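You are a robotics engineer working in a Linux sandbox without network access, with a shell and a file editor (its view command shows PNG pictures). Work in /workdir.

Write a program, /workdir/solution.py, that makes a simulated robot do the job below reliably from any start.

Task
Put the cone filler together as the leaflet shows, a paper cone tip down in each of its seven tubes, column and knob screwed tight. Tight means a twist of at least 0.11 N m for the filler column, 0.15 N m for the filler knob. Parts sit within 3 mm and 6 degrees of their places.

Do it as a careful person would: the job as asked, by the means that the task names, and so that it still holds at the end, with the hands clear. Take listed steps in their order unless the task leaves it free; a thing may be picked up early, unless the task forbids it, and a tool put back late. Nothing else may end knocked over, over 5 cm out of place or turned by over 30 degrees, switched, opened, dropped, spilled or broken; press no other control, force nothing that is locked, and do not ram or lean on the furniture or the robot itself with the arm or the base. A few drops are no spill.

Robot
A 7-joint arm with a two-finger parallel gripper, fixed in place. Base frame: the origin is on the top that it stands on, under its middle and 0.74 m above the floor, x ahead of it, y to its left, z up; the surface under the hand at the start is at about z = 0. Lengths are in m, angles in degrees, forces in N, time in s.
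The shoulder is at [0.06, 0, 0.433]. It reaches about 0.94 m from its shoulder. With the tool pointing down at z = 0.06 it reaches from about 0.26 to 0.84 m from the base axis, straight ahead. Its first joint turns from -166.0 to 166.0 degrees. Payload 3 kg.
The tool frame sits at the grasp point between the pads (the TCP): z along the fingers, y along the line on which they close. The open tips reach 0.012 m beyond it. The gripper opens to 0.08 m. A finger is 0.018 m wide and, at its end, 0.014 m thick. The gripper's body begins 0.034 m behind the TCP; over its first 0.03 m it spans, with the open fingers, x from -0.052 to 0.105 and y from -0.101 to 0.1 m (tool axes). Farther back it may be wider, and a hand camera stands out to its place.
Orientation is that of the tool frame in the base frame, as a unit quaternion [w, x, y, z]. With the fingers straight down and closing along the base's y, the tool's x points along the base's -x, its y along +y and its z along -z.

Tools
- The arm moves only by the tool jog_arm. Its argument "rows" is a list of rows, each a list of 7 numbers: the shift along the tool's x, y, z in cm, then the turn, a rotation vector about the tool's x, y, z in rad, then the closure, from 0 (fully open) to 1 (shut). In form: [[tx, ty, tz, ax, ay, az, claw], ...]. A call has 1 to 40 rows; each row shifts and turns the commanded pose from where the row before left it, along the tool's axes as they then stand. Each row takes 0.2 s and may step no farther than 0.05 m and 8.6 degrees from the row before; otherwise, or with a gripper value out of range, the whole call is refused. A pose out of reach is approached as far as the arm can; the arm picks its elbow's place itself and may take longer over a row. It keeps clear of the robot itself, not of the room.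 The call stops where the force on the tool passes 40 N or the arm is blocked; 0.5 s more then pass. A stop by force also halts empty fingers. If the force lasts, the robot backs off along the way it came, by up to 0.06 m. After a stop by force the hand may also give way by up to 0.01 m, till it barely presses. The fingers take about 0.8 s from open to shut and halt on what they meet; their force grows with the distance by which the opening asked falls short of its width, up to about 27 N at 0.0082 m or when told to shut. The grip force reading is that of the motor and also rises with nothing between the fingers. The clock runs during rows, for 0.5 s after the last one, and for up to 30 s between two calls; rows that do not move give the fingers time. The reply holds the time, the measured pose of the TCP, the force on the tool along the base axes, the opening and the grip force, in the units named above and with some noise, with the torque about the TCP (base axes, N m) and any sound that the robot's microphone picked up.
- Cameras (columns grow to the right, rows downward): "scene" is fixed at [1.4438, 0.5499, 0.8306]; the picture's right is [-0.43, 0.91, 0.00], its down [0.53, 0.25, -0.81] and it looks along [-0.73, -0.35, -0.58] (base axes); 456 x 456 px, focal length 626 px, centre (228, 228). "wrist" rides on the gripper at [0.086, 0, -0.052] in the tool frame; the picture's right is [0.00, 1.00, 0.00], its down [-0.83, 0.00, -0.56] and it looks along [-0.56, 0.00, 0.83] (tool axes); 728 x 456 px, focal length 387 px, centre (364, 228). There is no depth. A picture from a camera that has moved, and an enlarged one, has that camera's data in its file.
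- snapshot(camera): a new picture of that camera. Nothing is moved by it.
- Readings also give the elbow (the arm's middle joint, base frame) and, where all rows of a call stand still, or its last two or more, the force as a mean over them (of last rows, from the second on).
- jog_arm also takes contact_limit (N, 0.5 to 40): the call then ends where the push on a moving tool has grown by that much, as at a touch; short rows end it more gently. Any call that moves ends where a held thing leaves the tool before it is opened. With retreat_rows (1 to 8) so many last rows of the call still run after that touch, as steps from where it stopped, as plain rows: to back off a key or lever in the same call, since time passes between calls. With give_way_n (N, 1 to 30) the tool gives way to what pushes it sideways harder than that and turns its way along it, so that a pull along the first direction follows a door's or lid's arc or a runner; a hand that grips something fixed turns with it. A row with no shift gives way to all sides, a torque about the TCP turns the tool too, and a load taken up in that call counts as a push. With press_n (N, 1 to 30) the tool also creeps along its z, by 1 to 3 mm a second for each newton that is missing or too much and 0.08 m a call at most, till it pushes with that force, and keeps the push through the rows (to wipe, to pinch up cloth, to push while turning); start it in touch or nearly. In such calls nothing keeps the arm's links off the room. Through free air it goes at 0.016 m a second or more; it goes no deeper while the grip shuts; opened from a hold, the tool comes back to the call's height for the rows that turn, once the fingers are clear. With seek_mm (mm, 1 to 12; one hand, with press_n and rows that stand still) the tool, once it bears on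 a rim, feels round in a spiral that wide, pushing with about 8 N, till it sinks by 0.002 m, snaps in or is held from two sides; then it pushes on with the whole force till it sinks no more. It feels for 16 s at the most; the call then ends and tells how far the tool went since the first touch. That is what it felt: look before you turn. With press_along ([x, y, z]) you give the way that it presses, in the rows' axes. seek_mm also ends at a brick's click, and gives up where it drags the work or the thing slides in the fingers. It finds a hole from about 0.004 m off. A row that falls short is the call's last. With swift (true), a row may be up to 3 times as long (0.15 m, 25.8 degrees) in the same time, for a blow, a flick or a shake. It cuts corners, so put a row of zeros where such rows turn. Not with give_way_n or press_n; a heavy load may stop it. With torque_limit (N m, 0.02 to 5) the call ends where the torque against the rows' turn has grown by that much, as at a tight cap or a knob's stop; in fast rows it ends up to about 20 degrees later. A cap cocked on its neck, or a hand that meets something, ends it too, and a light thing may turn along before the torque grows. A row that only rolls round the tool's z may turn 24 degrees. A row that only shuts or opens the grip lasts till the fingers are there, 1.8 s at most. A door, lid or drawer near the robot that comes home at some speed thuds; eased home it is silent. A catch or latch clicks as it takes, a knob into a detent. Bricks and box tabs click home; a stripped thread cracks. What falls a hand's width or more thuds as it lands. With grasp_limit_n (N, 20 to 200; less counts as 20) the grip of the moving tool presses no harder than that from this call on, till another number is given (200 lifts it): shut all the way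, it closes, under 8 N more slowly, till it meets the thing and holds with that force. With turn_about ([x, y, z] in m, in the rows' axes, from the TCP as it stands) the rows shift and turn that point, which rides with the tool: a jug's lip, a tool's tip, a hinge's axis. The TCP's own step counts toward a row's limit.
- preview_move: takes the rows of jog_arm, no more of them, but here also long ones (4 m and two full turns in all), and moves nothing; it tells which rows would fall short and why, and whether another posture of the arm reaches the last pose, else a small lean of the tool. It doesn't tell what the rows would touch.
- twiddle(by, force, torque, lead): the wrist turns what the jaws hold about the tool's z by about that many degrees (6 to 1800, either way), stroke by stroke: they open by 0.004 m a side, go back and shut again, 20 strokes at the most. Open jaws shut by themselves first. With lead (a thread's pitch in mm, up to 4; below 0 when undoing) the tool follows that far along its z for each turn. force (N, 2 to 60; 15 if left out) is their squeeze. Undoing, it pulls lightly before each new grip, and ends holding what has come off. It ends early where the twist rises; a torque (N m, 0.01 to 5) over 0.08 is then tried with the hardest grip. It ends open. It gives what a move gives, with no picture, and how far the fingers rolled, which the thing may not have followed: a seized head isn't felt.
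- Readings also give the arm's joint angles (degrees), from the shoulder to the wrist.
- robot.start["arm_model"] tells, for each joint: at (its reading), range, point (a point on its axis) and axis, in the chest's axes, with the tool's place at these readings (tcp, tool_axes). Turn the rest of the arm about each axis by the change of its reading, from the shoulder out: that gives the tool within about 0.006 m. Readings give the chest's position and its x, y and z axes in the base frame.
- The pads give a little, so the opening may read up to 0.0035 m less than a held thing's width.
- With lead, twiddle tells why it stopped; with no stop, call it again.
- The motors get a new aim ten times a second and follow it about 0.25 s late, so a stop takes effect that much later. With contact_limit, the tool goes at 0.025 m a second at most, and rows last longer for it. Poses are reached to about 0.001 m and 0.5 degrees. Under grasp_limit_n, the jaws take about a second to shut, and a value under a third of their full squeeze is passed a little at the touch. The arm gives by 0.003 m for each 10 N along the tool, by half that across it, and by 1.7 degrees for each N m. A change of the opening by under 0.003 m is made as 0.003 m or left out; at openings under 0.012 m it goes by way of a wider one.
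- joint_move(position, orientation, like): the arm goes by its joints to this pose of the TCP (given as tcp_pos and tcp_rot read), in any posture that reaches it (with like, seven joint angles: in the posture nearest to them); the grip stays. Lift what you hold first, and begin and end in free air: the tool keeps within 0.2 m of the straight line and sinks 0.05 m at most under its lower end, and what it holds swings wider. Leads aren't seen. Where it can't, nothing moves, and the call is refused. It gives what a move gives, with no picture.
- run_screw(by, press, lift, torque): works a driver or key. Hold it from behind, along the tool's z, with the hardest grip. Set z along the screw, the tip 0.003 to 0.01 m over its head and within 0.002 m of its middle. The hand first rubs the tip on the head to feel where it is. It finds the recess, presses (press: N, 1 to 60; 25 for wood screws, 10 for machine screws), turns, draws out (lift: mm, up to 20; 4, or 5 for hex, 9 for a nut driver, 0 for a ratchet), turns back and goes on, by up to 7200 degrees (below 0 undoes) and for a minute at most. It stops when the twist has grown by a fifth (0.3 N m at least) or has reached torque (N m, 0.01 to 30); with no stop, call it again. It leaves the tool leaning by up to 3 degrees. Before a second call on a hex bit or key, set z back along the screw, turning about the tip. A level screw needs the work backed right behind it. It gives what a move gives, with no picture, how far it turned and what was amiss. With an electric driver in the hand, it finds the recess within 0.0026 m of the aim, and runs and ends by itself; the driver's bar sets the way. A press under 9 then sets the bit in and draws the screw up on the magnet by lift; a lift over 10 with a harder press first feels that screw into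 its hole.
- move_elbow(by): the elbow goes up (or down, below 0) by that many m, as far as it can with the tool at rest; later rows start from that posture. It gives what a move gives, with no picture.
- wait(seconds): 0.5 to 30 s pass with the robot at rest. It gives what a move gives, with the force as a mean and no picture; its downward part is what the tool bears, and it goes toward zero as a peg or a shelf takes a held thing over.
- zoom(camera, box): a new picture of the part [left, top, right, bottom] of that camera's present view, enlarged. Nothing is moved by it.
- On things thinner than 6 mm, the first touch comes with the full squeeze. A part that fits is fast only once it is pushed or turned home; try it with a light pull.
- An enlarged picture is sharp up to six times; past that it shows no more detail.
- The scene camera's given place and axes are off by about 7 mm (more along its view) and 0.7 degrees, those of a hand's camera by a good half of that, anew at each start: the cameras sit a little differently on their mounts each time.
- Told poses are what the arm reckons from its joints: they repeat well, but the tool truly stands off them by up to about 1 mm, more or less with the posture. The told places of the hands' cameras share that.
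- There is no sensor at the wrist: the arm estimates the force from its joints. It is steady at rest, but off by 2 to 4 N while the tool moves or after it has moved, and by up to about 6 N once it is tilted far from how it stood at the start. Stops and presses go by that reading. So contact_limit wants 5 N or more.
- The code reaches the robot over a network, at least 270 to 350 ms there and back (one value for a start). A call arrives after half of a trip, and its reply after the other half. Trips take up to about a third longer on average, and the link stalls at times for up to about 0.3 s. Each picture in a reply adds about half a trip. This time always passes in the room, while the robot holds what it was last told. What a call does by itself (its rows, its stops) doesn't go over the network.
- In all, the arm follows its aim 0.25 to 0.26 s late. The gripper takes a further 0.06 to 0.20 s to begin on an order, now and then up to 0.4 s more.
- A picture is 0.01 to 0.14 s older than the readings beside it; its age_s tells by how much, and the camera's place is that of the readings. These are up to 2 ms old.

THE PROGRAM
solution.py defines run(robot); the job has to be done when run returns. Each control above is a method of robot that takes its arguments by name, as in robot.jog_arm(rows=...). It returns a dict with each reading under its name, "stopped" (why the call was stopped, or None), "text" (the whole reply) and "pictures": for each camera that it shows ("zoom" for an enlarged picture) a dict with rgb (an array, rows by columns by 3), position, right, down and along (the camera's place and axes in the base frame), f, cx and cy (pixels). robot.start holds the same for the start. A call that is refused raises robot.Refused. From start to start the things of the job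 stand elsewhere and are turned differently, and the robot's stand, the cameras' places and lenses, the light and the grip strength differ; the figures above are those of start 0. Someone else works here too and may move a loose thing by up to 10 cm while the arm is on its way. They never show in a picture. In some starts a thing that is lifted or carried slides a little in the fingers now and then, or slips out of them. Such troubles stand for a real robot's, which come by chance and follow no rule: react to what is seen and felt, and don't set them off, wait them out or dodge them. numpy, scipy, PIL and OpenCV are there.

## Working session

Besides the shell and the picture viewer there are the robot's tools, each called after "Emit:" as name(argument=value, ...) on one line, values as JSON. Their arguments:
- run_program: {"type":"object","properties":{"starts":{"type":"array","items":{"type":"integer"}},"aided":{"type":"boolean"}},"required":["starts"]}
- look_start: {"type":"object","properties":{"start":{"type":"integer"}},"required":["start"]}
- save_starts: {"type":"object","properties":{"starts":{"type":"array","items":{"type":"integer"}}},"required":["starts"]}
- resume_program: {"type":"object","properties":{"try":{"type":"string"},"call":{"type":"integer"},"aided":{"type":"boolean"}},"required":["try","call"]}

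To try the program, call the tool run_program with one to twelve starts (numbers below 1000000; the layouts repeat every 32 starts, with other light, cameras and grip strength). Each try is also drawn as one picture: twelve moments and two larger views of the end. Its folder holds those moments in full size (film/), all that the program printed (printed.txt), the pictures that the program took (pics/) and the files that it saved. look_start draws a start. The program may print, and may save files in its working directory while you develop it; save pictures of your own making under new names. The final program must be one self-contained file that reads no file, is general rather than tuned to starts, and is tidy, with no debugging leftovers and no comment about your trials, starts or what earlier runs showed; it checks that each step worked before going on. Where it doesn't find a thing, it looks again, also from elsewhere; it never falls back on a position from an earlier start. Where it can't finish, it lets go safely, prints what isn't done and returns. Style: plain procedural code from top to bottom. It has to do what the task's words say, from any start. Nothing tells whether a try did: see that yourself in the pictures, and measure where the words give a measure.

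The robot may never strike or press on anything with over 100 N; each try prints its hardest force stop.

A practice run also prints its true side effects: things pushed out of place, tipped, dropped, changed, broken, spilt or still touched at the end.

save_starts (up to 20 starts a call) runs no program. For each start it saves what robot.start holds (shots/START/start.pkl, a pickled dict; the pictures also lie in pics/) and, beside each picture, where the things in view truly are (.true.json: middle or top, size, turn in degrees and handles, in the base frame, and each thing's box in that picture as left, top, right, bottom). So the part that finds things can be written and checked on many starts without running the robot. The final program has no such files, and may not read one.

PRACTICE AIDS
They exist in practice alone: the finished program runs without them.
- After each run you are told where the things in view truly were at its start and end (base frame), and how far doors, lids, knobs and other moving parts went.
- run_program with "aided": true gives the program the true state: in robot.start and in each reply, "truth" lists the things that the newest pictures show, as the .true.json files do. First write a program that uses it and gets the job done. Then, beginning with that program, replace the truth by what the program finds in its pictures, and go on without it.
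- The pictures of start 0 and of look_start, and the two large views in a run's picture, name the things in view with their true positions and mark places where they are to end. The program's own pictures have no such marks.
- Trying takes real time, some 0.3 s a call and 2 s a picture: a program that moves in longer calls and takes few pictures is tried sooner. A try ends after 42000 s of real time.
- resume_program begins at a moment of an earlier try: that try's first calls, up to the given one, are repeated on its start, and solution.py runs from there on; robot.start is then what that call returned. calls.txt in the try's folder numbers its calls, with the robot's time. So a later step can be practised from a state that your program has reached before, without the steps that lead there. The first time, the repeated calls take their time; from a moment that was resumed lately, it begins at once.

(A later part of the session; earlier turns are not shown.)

```bash
cd /workdir; cat src/60_survey.py src/70_work.py
```

```text
# ---------------------------------------------------------------- finding things

# For each part: the colour that gives it away, at which height and over which radius, the share
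# of that patch which must show it, and the height at which the part's foot starts out.
LOOKS = {'base': ('yellow', 0.022, 0.07, 0.5, 0.0), 'disc': ('black', 0.004, 0.06, 0.35, 0.0),
         'dish': ('green', 0.015, 0.06, 0.5, 0.0), 'knob': ('black', 0.02, 0.012, 0.5, 0.0),
         'column': ('yellow', 0.015, 0.028, 0.3, 0.01), 'tube': ('yellow', 0.022, 0.02, 0.2, 0.006),
         'cone': ('yellow', 0.022, 0.02, 0.2, 0.006)}
TABLE_TINT = np.float32([1.27, 1.0, 0.93])
# The same for what a part may have landed on: the bare table, the base, a rack.
LANDINGS = (('table', 0.0, 0.02, 0.3, 0.0), ('yellow', 0.022, 0.02, 0.2, 0.022), ('yellow', 0.026, 0.02, 0.2, 0.026))


def remount(view, mount):
    eye, axes = camera_pose(*view['tool'], mount)
    return {**view, 'eye': eye, 'axes': axes}


def solve_mount(views, base):
    """The hand camera's true seat, from views of the base taken all round the tool's axis."""
    def misses(numbers):
        mount = numbers[:6] * spread
        seen = [remount(view, mount) for view, _ in sights]
        return np.concatenate([(view['eye'] + view['axes'] @ local - [*numbers[6:], 0]) / local[2] * [500, 500, 300]
                               for view, (_, local) in zip(seen, sights)] + [numbers[:6]])

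    spread, mount = np.array([0.003] * 3 + [0.006] * 3), np.zeros(6)
    for reach in (0.02, 0.004):
        sights = []
        for view in (remount(view, mount) for view in views):
            score, place, _ = locate([view], OUTLINE['base'], base, reach, 0.005)
            if score > 0.55:
                sights.append((view, (place - view['eye']) @ view['axes']))
        if len(sights) < 6:
            return None
        fit = least_squares(misses, [0] * 6 + [*base[:2]], loss='soft_l1', f_scale=2)
        mount, base = fit.x[:6] * spread, np.array([*fit.x[6:], 0])
        if abs(fit.fun).max() > 12:
            return None
    return mount, base


def without_cast(rgb):
    """A picture with its colour cast taken out, as judged by the table: the pinkest large thing in it."""
    smooth = cv2.GaussianBlur(rgb, (0, 0), 1).astype(np.float32) + 4
    some = smooth[::4, ::4].reshape(-1, 3)
    tints = some / some[:, 1:2]
    pink = tints[:, 0] * tints[:, 2] * (tints[:, 0] < 1.7) * (some[:, 0] > 0.4 * np.percentile(some[:, 0], 70))
    return smooth * TABLE_TINT / np.median(tints[pink > np.percentile(pink, 90) - 0.05], 0)


def colour_mask(view, colour):
    """Where the picture shows the table, yellow (as the base and wood are), green, any of these, or black."""
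    r, g, b = np.moveaxis(without_cast(view['rgb']), -1, 0)
    light = np.percentile(np.maximum(r, g), 70)
    table = (r > 1.12 * g) & (r - g > 1.15 * (g - b)) & (r > 0.25 * light)
    yellow, green = (b < 0.7 * g) & (g > 0.58 * r) & (g < 1.05 * r) & ~table, g > 1.15 * r
    masks = {'table': table, 'yellow': yellow, 'green': green, 'any': table | yellow | green,
             'black': (np.maximum(np.maximum(r, g), b) < 0.5 * light) & (r < 1.25 * g)}
    return masks[colour].astype(np.float32)


def colour_share(views, colour, cells):
    """For each cell, the share of the views in which it shows this colour."""
    total, count = 0, 1e-6
    for view in views:
        pixels = project(view, cells)
        seen = inside(view, pixels)
        total, count = total + sample(colour_mask(view, colour), pixels) * seen, count + seen
    return total / count


def round_patch(radius, step):
    patch = (gap(grid(0, radius, step), 0) <= radius).astype(np.float32)
    return patch / patch.sum()


def best_first(found):
    return sorted(found, key=lambda entry: -entry[0])


def spot(views, kind, middle, reach, count=1, looks=None):
    """The likeliest places of such parts, upright, about a middle: a list of score, place, frame."""
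    colour, height, radius, least, foot = looks or LOOKS[kind]
    outline, cells = OUTLINE[kind], grid(flat(middle), reach, 0.004)
    share = cv2.filter2D(colour_share(views, colour, cells + UP * height), -1, round_patch(radius, 0.004))
    if foot:
        share *= cv2.filter2D(colour_share(views, 'table', cells), -1, round_patch(0.016, 0.004)) < 0.35
    places = (cells[share > least][:, None] + grid(UP * foot, 0.0013, 0.0013).reshape(-1, 3)).reshape(-1, 3)
    coarse = [shrink(view, middle, 0.001) for view in views]
    scores, found = match(coarse, outline[~outline[:, 6:].any(1)][::2], places), []
    while len(found) < count + 3 and len(places):
        best = places[scores.argmax()]
        found.append(search(coarse, outline, grid(best, 0.002, 0.0007)))
        apart = gap(places, best) > 0.022
        places, scores = places[apart], scores[apart]
    if kind == 'cone':
        found = [entry for entry in found if search(views, OUTLINE['tube'], grid(entry[1], 0.003, 0.001))[0] < entry[0] - 0.1]
    return best_first(found)


def lying_pose(kind, middle, heading, slope):
    """Place and frame of a part that lies on the table with its top toward a heading."""
    heights, radii = np.array(PROFILE[kind])
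    frame = spin(heading) @ tip(90 - slope)
    return flat(middle - frame[:, 2] * heights[-1] / 2) - UP * (radii * frame[2, 0] + heights * frame[2, 2]).min(), frame


def middle_of(part):
    return part['place'] + part['frame'][:, 2] * BULK[part['kind']][-1][1] / 2


def hidden_patch(kind, heading, slope, ray, step):
    """What a lying part hides of the level plane at half its height, seen along a ray, on a grid about its middle."""
    heights, radii = PROFILE[kind]
    size, (place, frame) = round(0.08 / step), lying_pose(kind, np.zeros(3), heading, slope)
    rings = [place - UP * max(radii) + circle(z, r, 24)[:, :3] @ frame.T for z, r in zip(heights, radii)]
    patch = np.zeros((8 * size + 4, 8 * size + 4), np.uint8)
    for points in map(np.vstack, zip(rings, rings[1:])):
        pixels = (points - np.outer(points[:, 2] / ray[2], ray))[:, 1::-1] / step * 4 + 4 * size + 2
        cv2.fillConvexPoly(patch, cv2.convexHull(pixels.astype(np.int32)), 255)
    return cv2.resize(patch, None, fx=0.25, fy=0.25, interpolation=cv2.INTER_AREA) / 255


def spot_lying(views, kind, middle, reach, step, headings, count=1):
    """Where such parts lie, by their shape with bare table on both sides: a list of score, place, frame.

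    The steel column shows against any colour. The foot of a tube or a cone is its darker end.
    """
    cells = grid(flat(middle) + UP * max(PROFILE[kind][1]), reach + 0.08, step)
    bare = colour_share(views, 'any' if kind == 'column' else 'table', cells).astype(np.float32)
    merit, angles = np.full(bare.shape, -1.0), np.zeros((*bare.shape, 2))
    for heading, slope in itertools.product(headings, REST_SLOPES[kind]):
        on = np.mean([hidden_patch(kind, heading, slope, view['eye'] - middle, step) for view in views], 0)
        beside = cv2.dilate(on, (round_patch(0.004, step) > 0).astype(np.uint8)) - on
        sides = [beside * (grid(0, 0.08, step) @ spin(heading)[:, 1] * side > 0) for side in (-1, 1)]
        left, right = (cv2.filter2D(bare, -1, side / side.sum() - on / on.sum()) for side in sides)
        score = (np.minimum(left, right) + (left + right) / 2) / 2
        angles[score > merit], merit = (heading, slope), np.maximum(merit, score)
    merit[gap(cells, middle) > reach], found = -1, []
    for _ in range(count):
        k = np.unravel_index(merit.argmax(), merit.shape)
        poses = [lying_pose(kind, cells[k], *(angles[k] + [flip, 0])) for flip in ((0,) if kind in SCREWED else (0, 180))]
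        feet = [flat(place + np.outer([0.004, 0.006, 0.008], frame[:, 2])) + UP * 1.8 * PROFILE[kind][1][0]
                for place, frame in poses]
        shades = [sum(sample(view['smooth'], project(view, foot)[None]).sum() for view in views) for foot in feet]
        found.append((merit[k], *poses[np.argmin(shades)]))
        merit[gap(cells, cells[k]) < 0.035] = -1
    return found


def fit_lying_column(views, part):
    """Moves the lying column until there is colour round it and none on it: score, place, frame.

    It may rest on other things. Its height and slope take two views to tell.
    """
    def pose(scaled):
        v = scaled * spread
        frame = spin(v[3]) @ part['frame'] @ tip(v[4])
        return middle_of(part) + v[:3] - frame[:, 2] * length / 2, frame

    def shortfall(scaled):
        place, frame = pose(scaled)
        on, beside = (np.mean([sample(mask, trace(view, points, place[None], frame)[0]) for view, mask in zip(views, masks)])
                      for points in (ON_COLUMN, BY_COLUMN))
        return on - beside + 0.001 * scaled @ scaled

    length, stereo, scaled = BULK['column'][-1][1], len(views) > 1, np.zeros(5)
    spread = np.array([0.004, 0.004, 0.008 * stereo, 4, 8 * stereo])
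    for blur in (0.004, 0.002, 0.001):
        masks = [cv2.GaussianBlur(colour_mask(view, 'any'), (0, 0),
                                  blur * view['f'] / np.linalg.norm(view['eye'] - part['place'])) for view in views]
        fit = minimize(shortfall, scaled, method='Nelder-Mead', options={'initial_simplex': scaled + np.eye(6, 5)})
        scaled = fit.x
    return -fit.fun, *pose(scaled)


def pin_down(views, part, reach):
    """Finds a part within reach of where it was: score, place, frame."""
    if part['kind'] == 'column' and is_lying(part):
        return fit_lying_column(views, part)
    if slope_of(part) < -30:
        score, place, _ = locate(views, KNOB_ON_ITS_HEAD, flat(part['place']), reach, 2e-5)
        return score, *lying_pose('knob', place, bearing(place - SHOULDER), -89)
    if is_lying(part):
        headings = bearing(part['frame'][:, 2]) + (np.arange(-10, 10.1, 0.5) if part['kind'] in SLIM else np.arange(0, 360, 5))
        return spot_lying(views, part['kind'], middle_of(part), reach, 0.0007, headings)[0]
    return locate(views, OUTLINE[part['kind']], part['place'], reach, 2e-5)


def depth_behind(mask):
    """For each cell of a square grid, over how many cells the mask covers the line to it from the grid's middle."""
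    middle = (len(mask) - 1) / 2
    offsets = np.indices(mask.shape) - middle
    hits = [ndimage.map_coordinates(mask, middle + offsets * share, order=0) for share in np.linspace(0, 1, 100)]
    return np.mean(hits, 0) * np.hypot(*offsets)


def map_table(views, middle, parts):
    """Points on whatever else covers the table, and the roomiest bare spots near the filler.

    Wood is as high as the racks. All else is taken to rise like the leaflet, from the edge that faces the filler.
    """
    cells, square = grid(flat(middle), 0.6, 0.01), np.ones((3, 3))
    bare = ndimage.binary_opening(colour_share(views, 'table', cells) > 0.1, square)
    if not bare.any():
        raise Trouble('the table was not made out')
    corners = cv2.convexHull(np.argwhere(bare)[:, ::-1].astype(np.int32))
    covered = (cv2.fillConvexPoly(np.zeros(bare.shape, np.uint8), corners, 1) > 0) & ~bare
    covered &= ((cells < STAND[0]) | (cells > STAND[1])).any(2)
    room = ndimage.distance_transform_edt(bare) * 0.01
    known = [cylinder for part in parts if part['state'] != 'held' for cylinder in footprint(part) + holder(part)]
    for place, radius, _ in known:
        covered &= gap(cells, place) > radius + 0.015
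        room = np.minimum(room, gap(cells, place) - radius)
    covered, wood = ndimage.binary_opening(covered, square), colour_share(views, 'yellow', cells + UP * HOLDER[1]) > 0.6
    depth = depth_behind(ndimage.binary_opening(covered & ~wood, square)) * 0.01
    heights = covered * np.where(wood, HOLDER[1], np.clip(2 * depth, HOLDER[1], 0.28))
    merit = np.minimum(room, 0.09) - np.maximum(abs(gap(cells, SHOULDER) - 0.5) - 0.14, 0) - gap(cells, middle) / 20
    merit[(gap(cells, middle) > 0.22) | (depth > 0.03)], spots = -1, []
    for _ in range(6):
        spots.append(cells[np.unravel_index(merit.argmax(), merit.shape)])
        merit[gap(cells, spots[-1]) < 0.04] = -1
    return (cells + heights[..., None] * UP)[covered], spots


# ---------------------------------------------------------------- looking the table over
# A part is 'loose' where it was laid out, a 'stray' anywhere else, 'held', or 'set' in the filler.

STEPS = [('column', None), ('disc', None), *(('tube', k) for k in range(7)), *(('cone', k) for k in range(7)),
         ('dish', None), ('knob', None)]
COUNT = {'disc': 1, 'dish': 1, 'tube': 7, 'cone': 7, 'knob': 1, 'column': 1}
# Height of each part's foot in the finished filler, and of the mouth that it has to find.
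SEAT = {'base': 0.0, 'column': BASE_TOP, 'disc': 0.062, 'tube': 0.01, 'cone': 0.0145, 'dish': 0.116, 'knob': 0.142}
MOUTH = {'column': 0.034, 'disc': 0.152, 'tube': 0.066, 'cone': 0.115, 'dish': 0.152, 'knob': 0.152}
# The least score of a part from afar, from close by, on its side, and in the filler.
LIKELY = {'disc': 0.6, 'dish': 0.55, 'tube': 0.42, 'cone': 0.42, 'knob': 0.7, 'column': 0.35}
SURE = {'disc': 0.5, 'dish': 0.5, 'tube': 0.45, 'cone': 0.55, 'knob': 0.7, 'column': 0.45}
LYING = {'tube': 0.38, 'cone': 0.38, 'knob': 0.6, 'column': 0.55}
IN_PLACE = {'disc': 0.6, 'dish': 0.55, 'tube': 0.5, 'cone': 0.77, 'knob': 0.6, 'column': 0.42}


def least_score(part):
    return (LYING if is_lying(part) else SURE)[part['kind']]


def parts_of(job, kind, state):
    return [part for part in job['parts'] if part['kind'] == kind and part['state'] == state]


def missing(job, kind):
    return COUNT[kind] - sum(part['kind'] == kind for part in job['parts'])


def part_in(job, kind, hole=None):
    return next((part for part in parts_of(job, kind, 'set') if part['hole'] == hole), None)


def is_set(job, kind, hole=None):
    return part_in(job, kind, hole) is not None


def seat_of(job, kind, hole):
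    base = job['base']
    return base['place'] + UP * SEAT[kind] + (0 if hole is None else base['frame'] @ HOLES[hole])


def lifted(outline, height):
    return outline + np.r_[0, 0, height, np.zeros(6)]


def overviews(job, middle):
    """Views from high above that cover the table about a middle; other ones after each setback."""
    out, swing, views = unit(flat(middle - SHOULDER)), (0, 25, -25)[job['setbacks'] % 3], []
    for ahead, aside, heading, lean in ((0.2, 0.08, 0, 15), (0.02, -0.08, 0, 28), (0.02, 0.1, 180, 34), (-0.12, -0.05, 180, 18)):
        target = flat(middle) + ahead * out + aside * np.cross(UP, out)
        if any(travel(job, facing(target, bearing(out) + heading + angle, lean, 0.58), 0.33) for angle in (swing, 0)):
            views.append(past_held(job, look(job)))
    if not views:
        raise Trouble('the table could not be looked over')
    return views


def closer_views(job, target, distance, enlarge=1.0, count=2):
    """Views of a target from well apart, as far as the arm can take them."""
    points, radial, views, taken = obstacles(job), bearing(target - SHOULDER), [], []
    stances = [facing(target, radial + heading, lean, distance) for heading in range(-180, 180, 20) for lean in (10, 20, 35)]
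    costs = [crowding(s, 0.08, around(points, s[:3])) + s[4] / 6 for s in stances]
    for stance in (stances[k] for k in np.argsort(costs) if costs[k] < 25):
        if len(views) < count and all(abs(wrap(stance[3] - other)) > 50 for other in taken) and travel(job, stance):
            views.append(past_held(job, look(job, target, enlarge)))
            taken.append(stance[3])
    return views


def calibrate(job, base):
    """Circles over the base to learn how the hand camera sits; returns the views."""
    views, radial = [], bearing(base - SHOULDER)
    for height, enlarge, headings in ((0.125, 1.0, (180, 90, 0, -90)), (0.23, 1.7, (-90, 0, 90, 180))):
        for heading in headings:
            if travel(job, np.array([*base[:2], height, radial + heading, 0]), height if views else 0.28):
                views.append(look(job, base + UP * BASE_TOP, enlarge))
    solved = solve_mount(views, base)
    if solved is None:
        raise Trouble('the hand camera could not be calibrated')
    job['mount'] = solved[0]
    return [remount(view, job['mount']) for view in views]


def find_base(job, views):
    """Finds the bare base and calibrates the hand camera on it; returns the close views."""
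    found = best_first(entry for view in views for entry in spot([view], 'base', SHOULDER, 0.75))
    if not found or found[0][0] < 0.5:
        raise Trouble('the base was not found')
    close = calibrate(job, found[0][1])
    _, place, frame = locate(close, OUTLINE['base'], found[0][1], 0.025)
    job['base'] = {'kind': 'base', 'place': place, 'frame': frame, 'state': 'set', 'hole': None}
    job['parts'] = [job['base']]
    return close


def follow_filler(job, views, guess):
    """Finds the filler near a guess and, if it has moved, moves its parts along."""
    base = job['base']
    outlines = [OUTLINE['base']] + [lifted(OUTLINE['disc'], SEAT['disc'])] * is_set(job, 'disc')
    if is_set(job, 'dish'):
        outlines = [OUTLINE['base'][:40], lifted(OUTLINE['dish'], SEAT['dish'])]
    elif len(parts_of(job, 'tube', 'set')) > 3:
        outlines = [outline[:40] for outline in outlines] + [holes(MOUTH['cone'], 0.0097, 12)]
    score, place, frame = locate(views, np.vstack(outlines), guess, 0.012)
    angle = wrap(bearing(frame[:, 0]) - bearing(base['frame'][:, 0]), PITCH)
    log('filler', round(score, 2), mm(place - base['place']), round(angle, 1))
    if score < 0.25:
        raise Trouble('the filler was not found')
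    if gap(place, base['place']) > 0.0015 or abs(angle) > 1.5:
        base.update(place=flat(place) + UP * base['place'][2], frame=spin(angle) @ base['frame'])
        for part in (part for part in job['parts'] if part['state'] == 'set'):
            part['place'] = seat_of(job, part['kind'], part['hole'])


def review_filler(job, guess):
    """Looks what is in the filler: the tubes and cones until they are covered, and the part that is due.

    A cone's mouth is told from that of an empty tube by its height and by the paper's colour.
    """
    views = closer_views(job, flat(guess) + UP * 0.08, 0.3, 1.5, 3)
    if len(views) < 2:
        raise Trouble('the filler could not be looked at')
    follow_filler(job, views, guess)
    if not job['covered']:
        job['parts'] = [part for part in job['parts'] if part['state'] != 'set' or part['hole'] is None]
    for k, (kind, hole) in enumerate(STEPS):
        due = (is_set(job, 'tube', hole) if kind == 'cone' else is_set(job, 'disc') if kind == 'tube'
               else all(is_set(job, *step) for step in STEPS[:k]))
        if due and not is_set(job, kind, hole) and missing(job, kind):
            seat, coarse = seat_of(job, kind, hole), [shrink(view, guess + UP * 0.12, 0.0005) for view in views]
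            if kind == 'cone':
                seat = flat(part_in(job, 'tube', hole)['place']) + UP * seat[2]
            places = np.array([grid(seat + UP * height, 0.0035, 0.0005) for height in np.arange(-0.012, 0.045, 0.001)])
            score, place, frame = search(coarse, OUTLINE[kind][:28 if kind == 'cone' else None], places)
            if kind == 'cone':
                score += 0.2 * colour_share(views, 'yellow', place + circle(0.109, 0.003, 12)[None, :, :3]).mean()
            log('review', kind, hole, round(score, 2), mm(place - seat))
            if score > IN_PLACE[kind] and place[2] > seat[2] - 0.005:
                seated = place[2] < seat[2] + 0.005 or kind in SCREWED
                job['parts'].append({'kind': kind, 'place': place, 'frame': frame, 'hole': hole,
                                     'state': 'set' if seated else 'stray'})


def is_apart(job, place, margin):
    return all(gap(place, middle) > radius + margin for part in job['parts'] if part['state'] != 'held'
               for middle, radius, _ in footprint(part))


def is_walled_off(job, part):
    """Whether a part would be at or behind something tall, as seen from the filler. A lying one needs more room."""
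    line = np.linspace(job['base']['place'], middle_of(part), 30)
    return gap(line[:, None], job['fixed'][job['fixed'][:, 2] > 0.11]).min() < (0.095 if is_lying(part) else 0.05)


def note_loose(job, views, kind, middle, reach, least):
    """Lists anew those parts of a kind that stand about loose."""
    job['parts'] = [part for part in job['parts'] if part['kind'] != kind or part['state'] != 'loose']
    count = missing(job, kind)
    if count:
        found = spot(views, kind, middle, reach, count + (10 if kind == 'cone' else 3))
        found = [entry for entry in found if is_apart(job, entry[1], 0.02)]
        log(kind, [round(float(e[0]), 2) for e in found], [mm(e[1]) for e in found[:count]])
        job['parts'] += [{'kind': kind, 'place': place, 'frame': frame, 'state': 'loose'}
                         for score, place, frame in found[:count] if score > least]


def check_stray(job, guess):
    """Lists a part that a closer look finds near a guess. From afar, a knob looks much the same whichever way up it is."""
    close = closer_views(job, middle_of(guess), 0.28, 1.3)
    poses = [(guess['place'], guess['frame'])]
    if guess['kind'] == 'knob':
        poses = [lying_pose('knob', middle_of(guess), 0, slope) for slope in (90, -90, 0)]
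    for place, frame in poses if close else []:
        part = {'kind': guess['kind'], 'place': place, 'frame': frame, 'state': 'stray'}
        score, part['place'], part['frame'] = pin_down(close, part, 0.02)
        log('stray', part['kind'], round(float(score), 2), mm(middle_of(part)), is_lying(part) and round(bearing(part['frame'][:, 2])))
        if score > least_score(part) and (part['kind'] == 'column' or is_apart(job, middle_of(part), 0)):
            job['parts'].append(part)
            return


def note_strays(job, views, kind):
    """Looks for small parts that stand or lie where they fell. Only the column is told apart on top of another part."""
    middle = job['base']['place']
    standing = [entry for looks in LANDINGS for entry in spot(views, kind, middle, 0.5, 10, looks)
                if kind == 'column' or is_apart(job, entry[1], 0.003)]
    lying = spot_lying(views, kind, middle, 0.5, 0.002, np.arange(0, 360, 4 if kind in SLIM else 30), 12)
    likely = []
    for found in (standing, lying):
        guesses = [(score, {'kind': kind, 'place': place, 'frame': frame}) for score, place, frame in best_first(found)]
        likely += [(score, guess) for score, guess in guesses if score > 0.33 and not is_walled_off(job, guess)][:3]
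    for _, guess in best_first(likely):
        known = any(gap(middle_of(guess), middle_of(other)) < 0.008 + 0.02 * is_lying(guess)
                    for other in job['parts'] if other['state'] == 'stray')
        if missing(job, kind) and not known:
            check_stray(job, guess)


def rack_of(job, kind):
    """A list with the middle of those parts of a kind that stand together, if any do."""
    places = np.array([part['place'] for part in parts_of(job, kind, 'loose')])
    return [places[gap(places, places[0]) < 0.14].mean(0)] if len(places) else []


def take_stock(job, views, more):
    """Lists the parts on the table and the clutter, with a closer look at the racks."""
    def chart():
        clutter, job['spots'] = map_table([*views, *more], job['base']['place'], job['parts'])
        job['fixed'] = np.vstack([clutter, robot_stand()])

    for kind in COUNT:
        note_loose(job, views, kind, job['base']['place'], 0.5, LIKELY[kind])
    chart()
    for kind, known in job['racks'].items():
        for rack in known + rack_of(job, kind) if missing(job, kind) or rack_of(job, kind) else []:
            close = closer_views(job, rack + UP * 0.07, 0.33)
            if close:
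                note_loose(job, close, kind, rack, 0.2, LIKELY[kind] + 0.1)
            if rack_of(job, kind):
                job['racks'][kind] = rack_of(job, kind)
                break
    for knob in parts_of(job, 'knob', 'loose') if job['setbacks'] else []:
        forget(job, knob)
        check_stray(job, knob)
    for kind in PROFILE:
        if missing(job, kind):
            note_strays(job, views, kind)
    chart()


def survey(job):
    """Finds the filler, what is in it, and all else."""
    picture = job['robot'].snapshot(camera='scene')['pictures']['scene']
    scene = make_view(picture, np.array(picture['position'], float), told_axes(picture))
    if job['base']:
        views, close = overviews(job, job['base']['place']), []
        coarse = [shrink(view, job['base']['place'], 0.002) for view in views]
        job['parts'] = [part for part in job['parts'] if part['state'] in ('set', 'held')]
        review_filler(job, search(coarse, OUTLINE['base'][:40], grid(job['base']['place'], 0.14, 0.002))[1])
    else:
        found = spot([scene], 'base', SHOULDER, 0.75)
        views = overviews(job, found[0][1] if found else job['place'])
        close = find_base(job, views)
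        views = [remount(view, job['mount']) for view in views]
    take_stock(job, views, [*close, scene])
```

```bash
cd /workdir; cat src/40_arm.py src/45_room.py src/50_motion.py
```

```text
# ---------------------------------------------------------------- the arm
# A stance is [x, y, z, heading, lean]: the hand camera faces the heading, and a lean turns the
# hand about the jaws' line so that the camera rises.

SHOULDER = np.array([0.06, 0.0, 0.433])
UPPER_ARM, ELBOW, FOREARM, WRIST, HAND = 0.316, 0.0825, 0.384, 0.088, 0.207
JOINT_RANGE = np.array([[-164, 164], [-99, 99], [-164, 164], [6, 174], [-164, 164], [-33, 179], [-209, 119]])
CAMERA_PLACE = np.array([0.086, 0.0, -0.052])
CAMERA_AXES = turn([0, np.radians(-34.25), 0]) @ spin(90)


def tip(degrees):
    return turn([0, np.radians(degrees), 0])


def tool_axes(stance):
    return spin(stance[3]) @ tip(180 + stance[4])


def stance_of(place, axes):
    return np.array([*place, bearing(axes[:, 1]) - 90, np.degrees(np.arctan2(axes[2, 0], -axes[2, 2]))])


def forward(q):
    """The tool's place and axes at these joint angles."""
    upper = spin(q[0]) @ tip(q[1]) @ spin(q[2])
    fore = upper @ tip(q[3])
    hand = fore @ spin(q[4]) @ tip(q[5])
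    place = SHOULDER + upper @ [ELBOW, 0, UPPER_ARM] + fore @ [-ELBOW, 0, FOREARM] + hand @ [-WRIST, 0, HAND]
    return place, hand @ spin(q[6])


def postures(stance):
    """The joint angles that reach a stance, and how awkward each set of them is."""
    def dot(a, b):
        return (a * b).sum(-1)

    def angle(axis, a, b):
        return np.arctan2(dot(axis, np.cross(a, b)), dot(a, b))

    x, y, z = tool_axes(stance).T
    q7, bend, side = (a.ravel() for a in np.meshgrid(np.radians(np.arange(-204, 115, 3)), [-1, 1], [-1, 1]))
    offset = np.outer(np.sin(q7), y) - np.outer(np.cos(q7), x)
    wrist = stance[:3] - HAND * z - WRIST * offset - SHOULDER
    first, second = np.hypot(UPPER_ARM, ELBOW), np.hypot(FOREARM, ELBOW)
    with np.errstate(invalid='ignore'):
        q4 = np.arccos((dot(wrist, wrist) - first ** 2 - second ** 2) / (2 * first * second))
        q4 += np.arctan2(ELBOW, UPPER_ARM) + np.arctan2(ELBOW, FOREARM)
        along = UPPER_ARM * np.cos(q4) + ELBOW * np.sin(q4) + FOREARM
        q6 = np.arctan2(dot(wrist, offset), wrist @ z) + bend * np.arccos(along / np.hypot(wrist @ z, dot(wrist, offset)))
        fore = np.outer(np.cos(q6), z) + np.sin(q6)[:, None] * offset
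        hinge = unit(np.cross(wrist, fore))
        upper = np.cos(q4)[:, None] * fore - np.sin(q4)[:, None] * np.cross(hinge, fore)
        q1 = np.arctan2(side * upper[:, 1], side * upper[:, 0])
        q3 = angle(upper, np.c_[-np.sin(q1), np.cos(q1), 0 * q1], hinge)
        q5 = angle(fore, hinge, np.cross(offset, z))
        q = np.degrees(np.c_[q1, side * np.arccos(upper[:, 2]), q3, q4, q5, q6, q7])
    room = np.minimum(q - JOINT_RANGE[:, 0], JOINT_RANGE[:, 1] - q)
    fine = (room > 1.5).all(1) & (gap(wrist, 0) > 0.15) & (upper[:, 2] > 0.02)
    strain = ((hinge[:, 2] / 0.5) ** 2 + (q[:, 2] / 90) ** 2 + (q[:, 4] / 55) ** 2 + np.exp(-room / 4).sum(1) * 3
              + np.exp((34 - q[:, 3]) / 6) + np.exp((q[:, 3] - 167) / 2.5) + np.exp((0.17 - gap(wrist, 0)) / 0.015))
    return q[fine], strain[fine]


def least_strain(stance):
    return postures(stance)[1].min(initial=np.inf)


def raised(stance, height):
    return stance + [0, 0, height, 0, 0]


def descents(stance, depth):
    """The postures at a stance, and how awkwardly the arm sinks by a depth from each if it moves its joints least."""
    q, cost = postures(stance)
    now, count = q, round(depth / 0.02)
    for sunk in np.linspace(0, depth, count + 1)[1:]:
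        after, strain = postures(raised(stance, -sunk))
        if len(after):
            jumps = (((after[:, None] - now) / 15) ** 2).sum(2)
            now, cost = after[jumps.argmin(0)], cost + jumps.min(0) + strain[jumps.argmin(0)] / count
    return q, cost


def route(stances, start, depth):
    """The smoothest run of postures through stances, fit to sink on from the last: its cost, and the joint angles."""
    layers = [(np.array([start], float), np.zeros(1)), *map(postures, stances[1:-1]), descents(stances[-1], depth)]
    if not all(len(q) for q, _ in layers):
        return np.inf, None
    cost, links = layers[0][1], []
    for (before, _), (after, strain) in zip(layers, layers[1:]):
        total = cost + (((after[:, None] - before) / 20) ** 2).sum(2)
        links.append(total.argmin(1))
        cost = total.min(1) + (strain + (after[:, 2] / 45) ** 2) * (3 if after is layers[-1][0] else 0.3)
    chosen = [cost.argmin()]
    for link in links[::-1]:
        chosen.append(link[chosen[-1]])
    return cost.min(), np.array([q[k] for (q, _), k in zip(layers, chosen[::-1])])


def between(a, b):
    count = max(1, int(np.ceil(max(np.linalg.norm((b - a)[:3]) / 0.04, abs(b - a)[3:].max() / 15))))
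    return list(np.linspace(a, b, count + 1)[1:])


def way_up(stance, height):
    """Stances that lead straight up, and toward easier reach only where the arm needs it."""
    path = [np.array(stance, float)]
    while path[-1][2] < height - 0.005:
        step = path[-1].copy()
        step[2] = min(height, step[2] + 0.03)
        outward = flat(step[:3] - SHOULDER)
        allowed = max(4, least_strain(path[-1]) - 0.5)
        for _ in range(8):
            if least_strain(step) <= allowed:
                break
            step[:3] += 0.01 * unit(outward) * np.sign(0.5 - np.linalg.norm(outward))
        path.append(step)
    return path


# ---------------------------------------------------------------- room for the hand

# Radius and height of the cylinders that make up each part, and of the holder round a slim one.
BULK = {'base': [(0.075, BASE_TOP), (0.004, 0.034)], 'disc': [(0.062, 0.004), (0.015, 0.022)],
        'dish': [(0.0645, 0.02), (0.015, 0.026)], 'knob': [(0.016, 0.025)],
        'column': [(0.012, 0.04), (0.007, 0.093), (0.004, 0.13)], 'tube': [(0.0095, 0.105)], 'cone': [(0.006, 0.109)]}
HOLDER = (0.04, 0.028)
# Opposite corners of the plate that the robot stands on.
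STAND = np.array([[-0.2, -0.14, -0.02], [0.15, 0.196, 0.1]])
SLIM, SCREWED = ('column', 'tube', 'cone'), ('column', 'knob')
# Boxes in the tool's frame, as least and most x, y (mirrored) and z.
HAND_BOXES = np.array([[[-0.024, 0, -0.05], [0.024, 0.102, -0.034]], [[-0.033, 0, -0.11], [0.033, 0.102, -0.045]],
                       [[-0.053, 0, -0.11], [0, 0.024, -0.034]], [[0, 0, -0.11], [0.11, 0.065, -0.036]],
                       [[-0.06, 0, -0.26], [0.06, 0.06, -0.1]]])
FINGER_BOXES = np.array([[[-0.009, 0, -0.004], [0.009, 0.015, 0.012]], [[-0.0105, 0, -0.034], [0.0105, 0.026, -0.004]]])


def pillar(place, radius, top):
    """Points on an upright cylinder that reaches from the table to a height."""
    rings = [(z, radius) for z in np.arange(top, 0, -0.012)] + [(top, r) for r in np.arange(radius - 0.012, 0, -0.012)]
    return np.vstack([circle(z, r, max(8, int(r * 700)))[:, :3] for z, r in rings]) + flat(place)


def robot_stand():
    x, y, z = np.meshgrid(*(np.linspace(low, high, count) for low, high, count in zip(*STAND, (26, 25, 4))))
    return np.vstack([np.c_[x.ravel(), y.ravel(), z.ravel()], pillar(SHOULDER, 0.075, 0.5)])


def slope_of(part):
    return np.degrees(np.arctan2(part['frame'][2, 2], gap(part['frame'][:, 2], 0)))


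def is_lying(part):
    return slope_of(part) < 30


def footprint(part):
    """The upright cylinders that take in a part: middle, radius and top of each."""
    bulk = BULK[part['kind']]
    if is_lying(part):
        spine = part['place'] + np.outer(np.arange(0.005, bulk[-1][1], 0.01), part['frame'][:, 2])
        return [(point, bulk[0][0], point[2] + bulk[0][0]) for point in spine]
    return [(part['place'], radius, part['place'][2] + height) for radius, height in bulk]


def holder(part):
    """The cylinder that takes in the rack round a part, if it stands in one."""
    return [(part['place'], *HOLDER)] if part['kind'] in SLIM and part['state'] == 'loose' else []


def obstacles(job, but=()):
    """Points on all that stands about, but for some parts."""
    cylinders = [cylinder for part in job['parts'] for cylinder in holder(part)]
    for part in job['parts']:
        if part['state'] != 'held' and not any(part is other for other in but):
            cylinders += footprint(part)
    return np.vstack([job['fixed'], *(pillar(*cylinder) for cylinder in cylinders)])


def around(points, place):
    return points[gap(points, place) < 0.3]


def box_gap(points, boxes):
    beyond = np.maximum(boxes[:, None, 0] - points, points - boxes[:, None, 1])
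    return (np.linalg.norm(np.maximum(beyond, 0), axis=2) + np.minimum(beyond.max(2), 0)).min(initial=1.0)


def hand_room(place, axes, opening, points):
    """How far the hand's body, and how far the fingers, are from the points and the table."""
    local = (points - place) @ axes
    local[:, 1] = abs(local[:, 1])
    lowest = place[2] + (HAND_BOXES * axes[2]).min(1).sum(1).min()
    return min(box_gap(local, HAND_BOXES), lowest), box_gap(local, FINGER_BOXES + [0, opening / 2, 0])


def crowding(stance, opening, points):
    """A cost that soars as the hand, the fingers or the wrist come near the points or the table."""
    q, strain = postures(stance)
    if not len(q):
        return np.inf
    axes, roll = tool_axes(stance), np.radians(q[strain.argmin(), 6])
    wrist = stance[:3] + axes @ [WRIST * np.cos(roll), -WRIST * np.sin(roll), -HAND]
    hand, fingers = hand_room(stance[:3], axes, opening, points)
    hand = min(hand, wrist[2] - 0.075, np.linalg.norm(points - wrist, axis=1).min(initial=1.0) - 0.075)
    return strain.min() + sum(3 * np.exp(-room / 0.012) + 30 * np.exp(-room / 0.002) for room in (hand, fingers))


def leeway(job, place, axes, points):
    """How far the hand at a pose, with what it holds, is from the points."""
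    points = points[np.linalg.norm(points - place, axis=1) < 0.25]
    room = min(hand_room(place, axes, job['reply']['gripper_width'], points))
    if job['held']:
        foot, frame = held_pose(job, (place, axes))
        local, bulk = (points - foot) @ frame, BULK[job['held']['kind']]
        beyond = np.maximum([gap(local, 0) - bulk[0][0], np.maximum(-local[:, 2], local[:, 2] - bulk[-1][1])], 0)
        room = min(room, np.hypot(*beyond).min(initial=1.0))
    return room


def held_pose(job, tool=None):
    """Place and frame of the part in the hand."""
    place, axes = tool or (job['place'], job['axes'])
    return place + axes @ job['held']['offset'], axes @ job['held']['turn']


# ---------------------------------------------------------------- moving
# The job's state is one dict: the robot, its last readings, its aim, and all that was found.

CRUISE_HEIGHT = 0.185


def take_readings(job, reply, aim=None):
    """Notes a reply. The aim is kept where the arm got there, else it is where the arm is."""
    w, x, y, z = reply['tcp_rot']
    job['reply'] = reply
    job['place'], job['axes'] = np.array(reply['tcp_pos'], float), Rotation.from_quat([x, y, z, w]).as_matrix()
    arrived = (aim is not None and not reply['stopped'] and np.linalg.norm(aim[0] - job['place']) < 0.003
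               and Rotation.from_matrix(aim[1].T @ job['axes']).magnitude() < 0.03)
    job['aim'] = aim if arrived else (job['place'], job['axes'])
    if job['held'] and ('left the tool' in str(reply['stopped']) or reply['gripper_width'] < 0.002):
        lose(job, job['held'], 'slipped out of the fingers')
    return arrived


def forget(job, part):
    job['parts'] = [other for other in job['parts'] if other is not part]


def lose(job, part, how):
    """Strikes a part off the list and reports what became of it."""
    job['held'] = None
    forget(job, part)
    raise Trouble(f"the {part['kind']} {how}")


def move(job, place, axes=None, step=0.03, **options):
    """Goes straight to a pose; tells whether it got there."""
    start, start_axes = job['aim']
    axes = start_axes if axes is None else axes
    twist = Rotation.from_matrix(start_axes.T @ axes).as_rotvec()
    count = int(np.clip(np.ceil(max(np.linalg.norm(place - start) / step, np.linalg.norm(twist) / 0.13)), 1, 40))
    rows = [[*((start_axes @ turn(twist * k / count)).T @ (place - start) * 100 / count), *(twist / count), job['claw']]
            for k in range(count)]
    return take_readings(job, job['robot'].jog_arm(rows=np.array(rows).tolist(), **options), (np.array(place), axes))


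def rise(job, height):
    return move(job, job['aim'][0] + UP * height, step=0.015)


def set_jaws(job, opening, **options):
    """Drives the jaws to an opening; returns the one that they reached."""
    job['claw'] = float(np.clip(1 - opening / 0.08, 0, 1))
    take_readings(job, job['robot'].jog_arm(rows=[[0] * 6 + [job['claw']]], **options), job['aim'])
    return job['reply']['gripper_width']


def way_to(job, goal, height, depth, points):
    """Stances and joint angles up to a height (or higher, to clear the points), across, and down to the goal."""
    start, best = stance_of(*job['aim']), (np.inf, None, None)
    near = start[3] + wrap(goal[3] - start[3])
    for extra in (0, 0.05, 0.1, 0.16):
        if best[0] < extra * 200:
            break
        up = way_up(start, height + extra)
        for heading in (near, near - np.copysign(360, near - start[3])):
            down = way_up([*goal[:3], heading, goal[4]], height + extra)[::-1]
            middle = (up[-1] + down[0]) / 2
            outward = flat(middle[:3] - SHOULDER)
            middle[:3] += unit(outward) * max(0, 0.42 - np.linalg.norm(outward))
            for across in (between(up[-1], down[0]), between(up[-1], middle) + between(middle, down[0])):
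                path = up + across + down[1:]
                cost, q = route(path, job['reply']['joint angles'], depth)
                cost += extra * 200
                if cost < best[0]:
                    rooms = np.array([leeway(job, s[:3], tool_axes(s), points) for s in path])
                    cost += (100 * np.exp(-np.maximum(rooms[1:-1], -0.01) / 0.006)).sum()
                if cost < best[0]:
                    best = (cost, path, q)
    log('way', round(best[0], 1), best[1] and round(max(s[2] for s in best[1]), 3), best[1] and mm(min(leeway(job, s[:3], tool_axes(s), points) for s in best[1])))
    return best[1:]


def follow(job, path, joints, points):
    """Runs along a route by joint moves, each as long as stays close to it or well clear of the points."""
    def is_safe(a, b):
        for k in range(a + 1, b):
            place, axes = forward(joints[a] + (k - a) / (b - a) * (joints[b] - joints[a]))
            end = place + 0.1 * axes[:, 2]
            line = np.array([s[:3] + 0.1 * tool_axes(s)[:, 2] for s in np.linspace(path[k - 1], path[k + 1], 9)])
            astray = np.linalg.norm(line - end, axis=1).min()
            if astray > 0.006 and (astray > 0.08 or end[2] < line[:, 2].min() - 0.015 or place[2] < CRUISE_HEIGHT - 0.02
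                                   or leeway(job, place, axes, points) < 0.02):
                return False
        return True

    at, farthest = 0, len(path) - 1
    while at < len(path) - 1:
        to = next(k for k in range(farthest, at, -1) if is_safe(at, k))
        place, axes = path[to][:3], tool_axes(path[to])
        try:
            reply = job['robot'].joint_move(position=place.tolist(), like=joints[to].tolist(),
                                            orientation=np.roll(Rotation.from_matrix(axes).as_quat(), 1).tolist())
            arrived = take_readings(job, reply, (place, axes))
        except job['robot'].Refused:
            if to > at + 1:
                farthest = (at + to) // 2
                continue
            arrived = move(job, place, axes)
        if not arrived or abs(joints[to] - job['reply']['joint angles']).max() > 40:
            return arrived and to == len(path) - 1
        at, farthest = to, len(path) - 1
    return True


def travel(job, goal, height=None, depth=0.0):
    """Goes by way of a height to a stance, ready to sink on by a depth; tells whether it got there.

    If the arm leaves the plan, there is a new one. If it meets something, that stance and those like it are barred.
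    """
    if height is None:
        height = CRUISE_HEIGHT + (np.linalg.norm(job['held']['offset']) if job['held'] else 0.015)
    points = obstacles(job)
    for _ in range(2 if least_strain(goal) < np.inf else 0):
        if any(gap(goal[:3], other[:3]) < 0.03 and abs(wrap(goal[3] - other[3])) < 45 for other in job['barred']):
            break
        path, joints = way_to(job, goal, height, depth, points)
        if path is None or follow(job, path, joints, points):
            return path is not None
        if job['reply']['stopped']:
            job['barred'].append(goal)
    return False


def camera_pose(place, axes, mount):
    """Where the hand camera is; mount is its shift and turn from the told seat."""
    return place + axes @ (CAMERA_PLACE + mount[:3]), axes @ turn(mount[3:]) @ CAMERA_AXES


def facing(target, heading, lean, distance):
    """The stance in which the hand camera has the target in its middle."""
    axes = tool_axes([0, 0, 0, heading, lean])
    return np.array([*(target - axes @ (CAMERA_AXES[:, 2] * distance + CAMERA_PLACE)), heading, lean])


def look(job, at=None, enlarge=1.0):
    """A hand camera view, enlarged about a point if one is given. It is blind behind the fingers."""
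    if at is None:
        picture = job['robot'].snapshot(camera='wrist')['pictures']['wrist']
    else:
        lens = job['robot'].start['pictures']['wrist']
        half = np.array([lens['cx'], lens['cy']])
        eye, axes = camera_pose(job['place'], job['axes'], job['mount'])
        middle = project({**lens, 'eye': eye, 'axes': axes}, at)
        middle = np.clip(middle, half / enlarge, 2 * half - half / enlarge)
        box = np.r_[middle - half / enlarge, middle + half / enlarge]
        picture = job['robot'].zoom(camera='wrist', box=box.tolist())['pictures']['zoom']
    place, axes = job['place'], told_axes(picture) @ CAMERA_AXES.T
    corners = np.array([corner for box in FINGER_BOXES for corner in itertools.product(*box.T)])
    corners[:, 1] += job['reply']['gripper_width'] / 2 + 0.001
    fingers = [place + (corners * [1, side, 1]) @ axes.T for side in (-1, 1)]
    return {**make_view(picture, *camera_pose(place, axes, job['mount']), fingers), 'tool': (place, axes)}


def past_held(job, view):
    """The view, also blind behind the part in the hand."""
    if not job['held']:
        return view
    foot, frame = held_pose(job, view['tool'])
    bulk = BULK[job['held']['kind']]
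    hull = np.vstack([circle(z, radius + 0.001, 24)[:, :3] for radius, top in bulk for z in (0, top)])
    return {**view, **make_view(view, view['eye'], view['axes'], view['blind'] + [foot + hull @ frame.T])}
```

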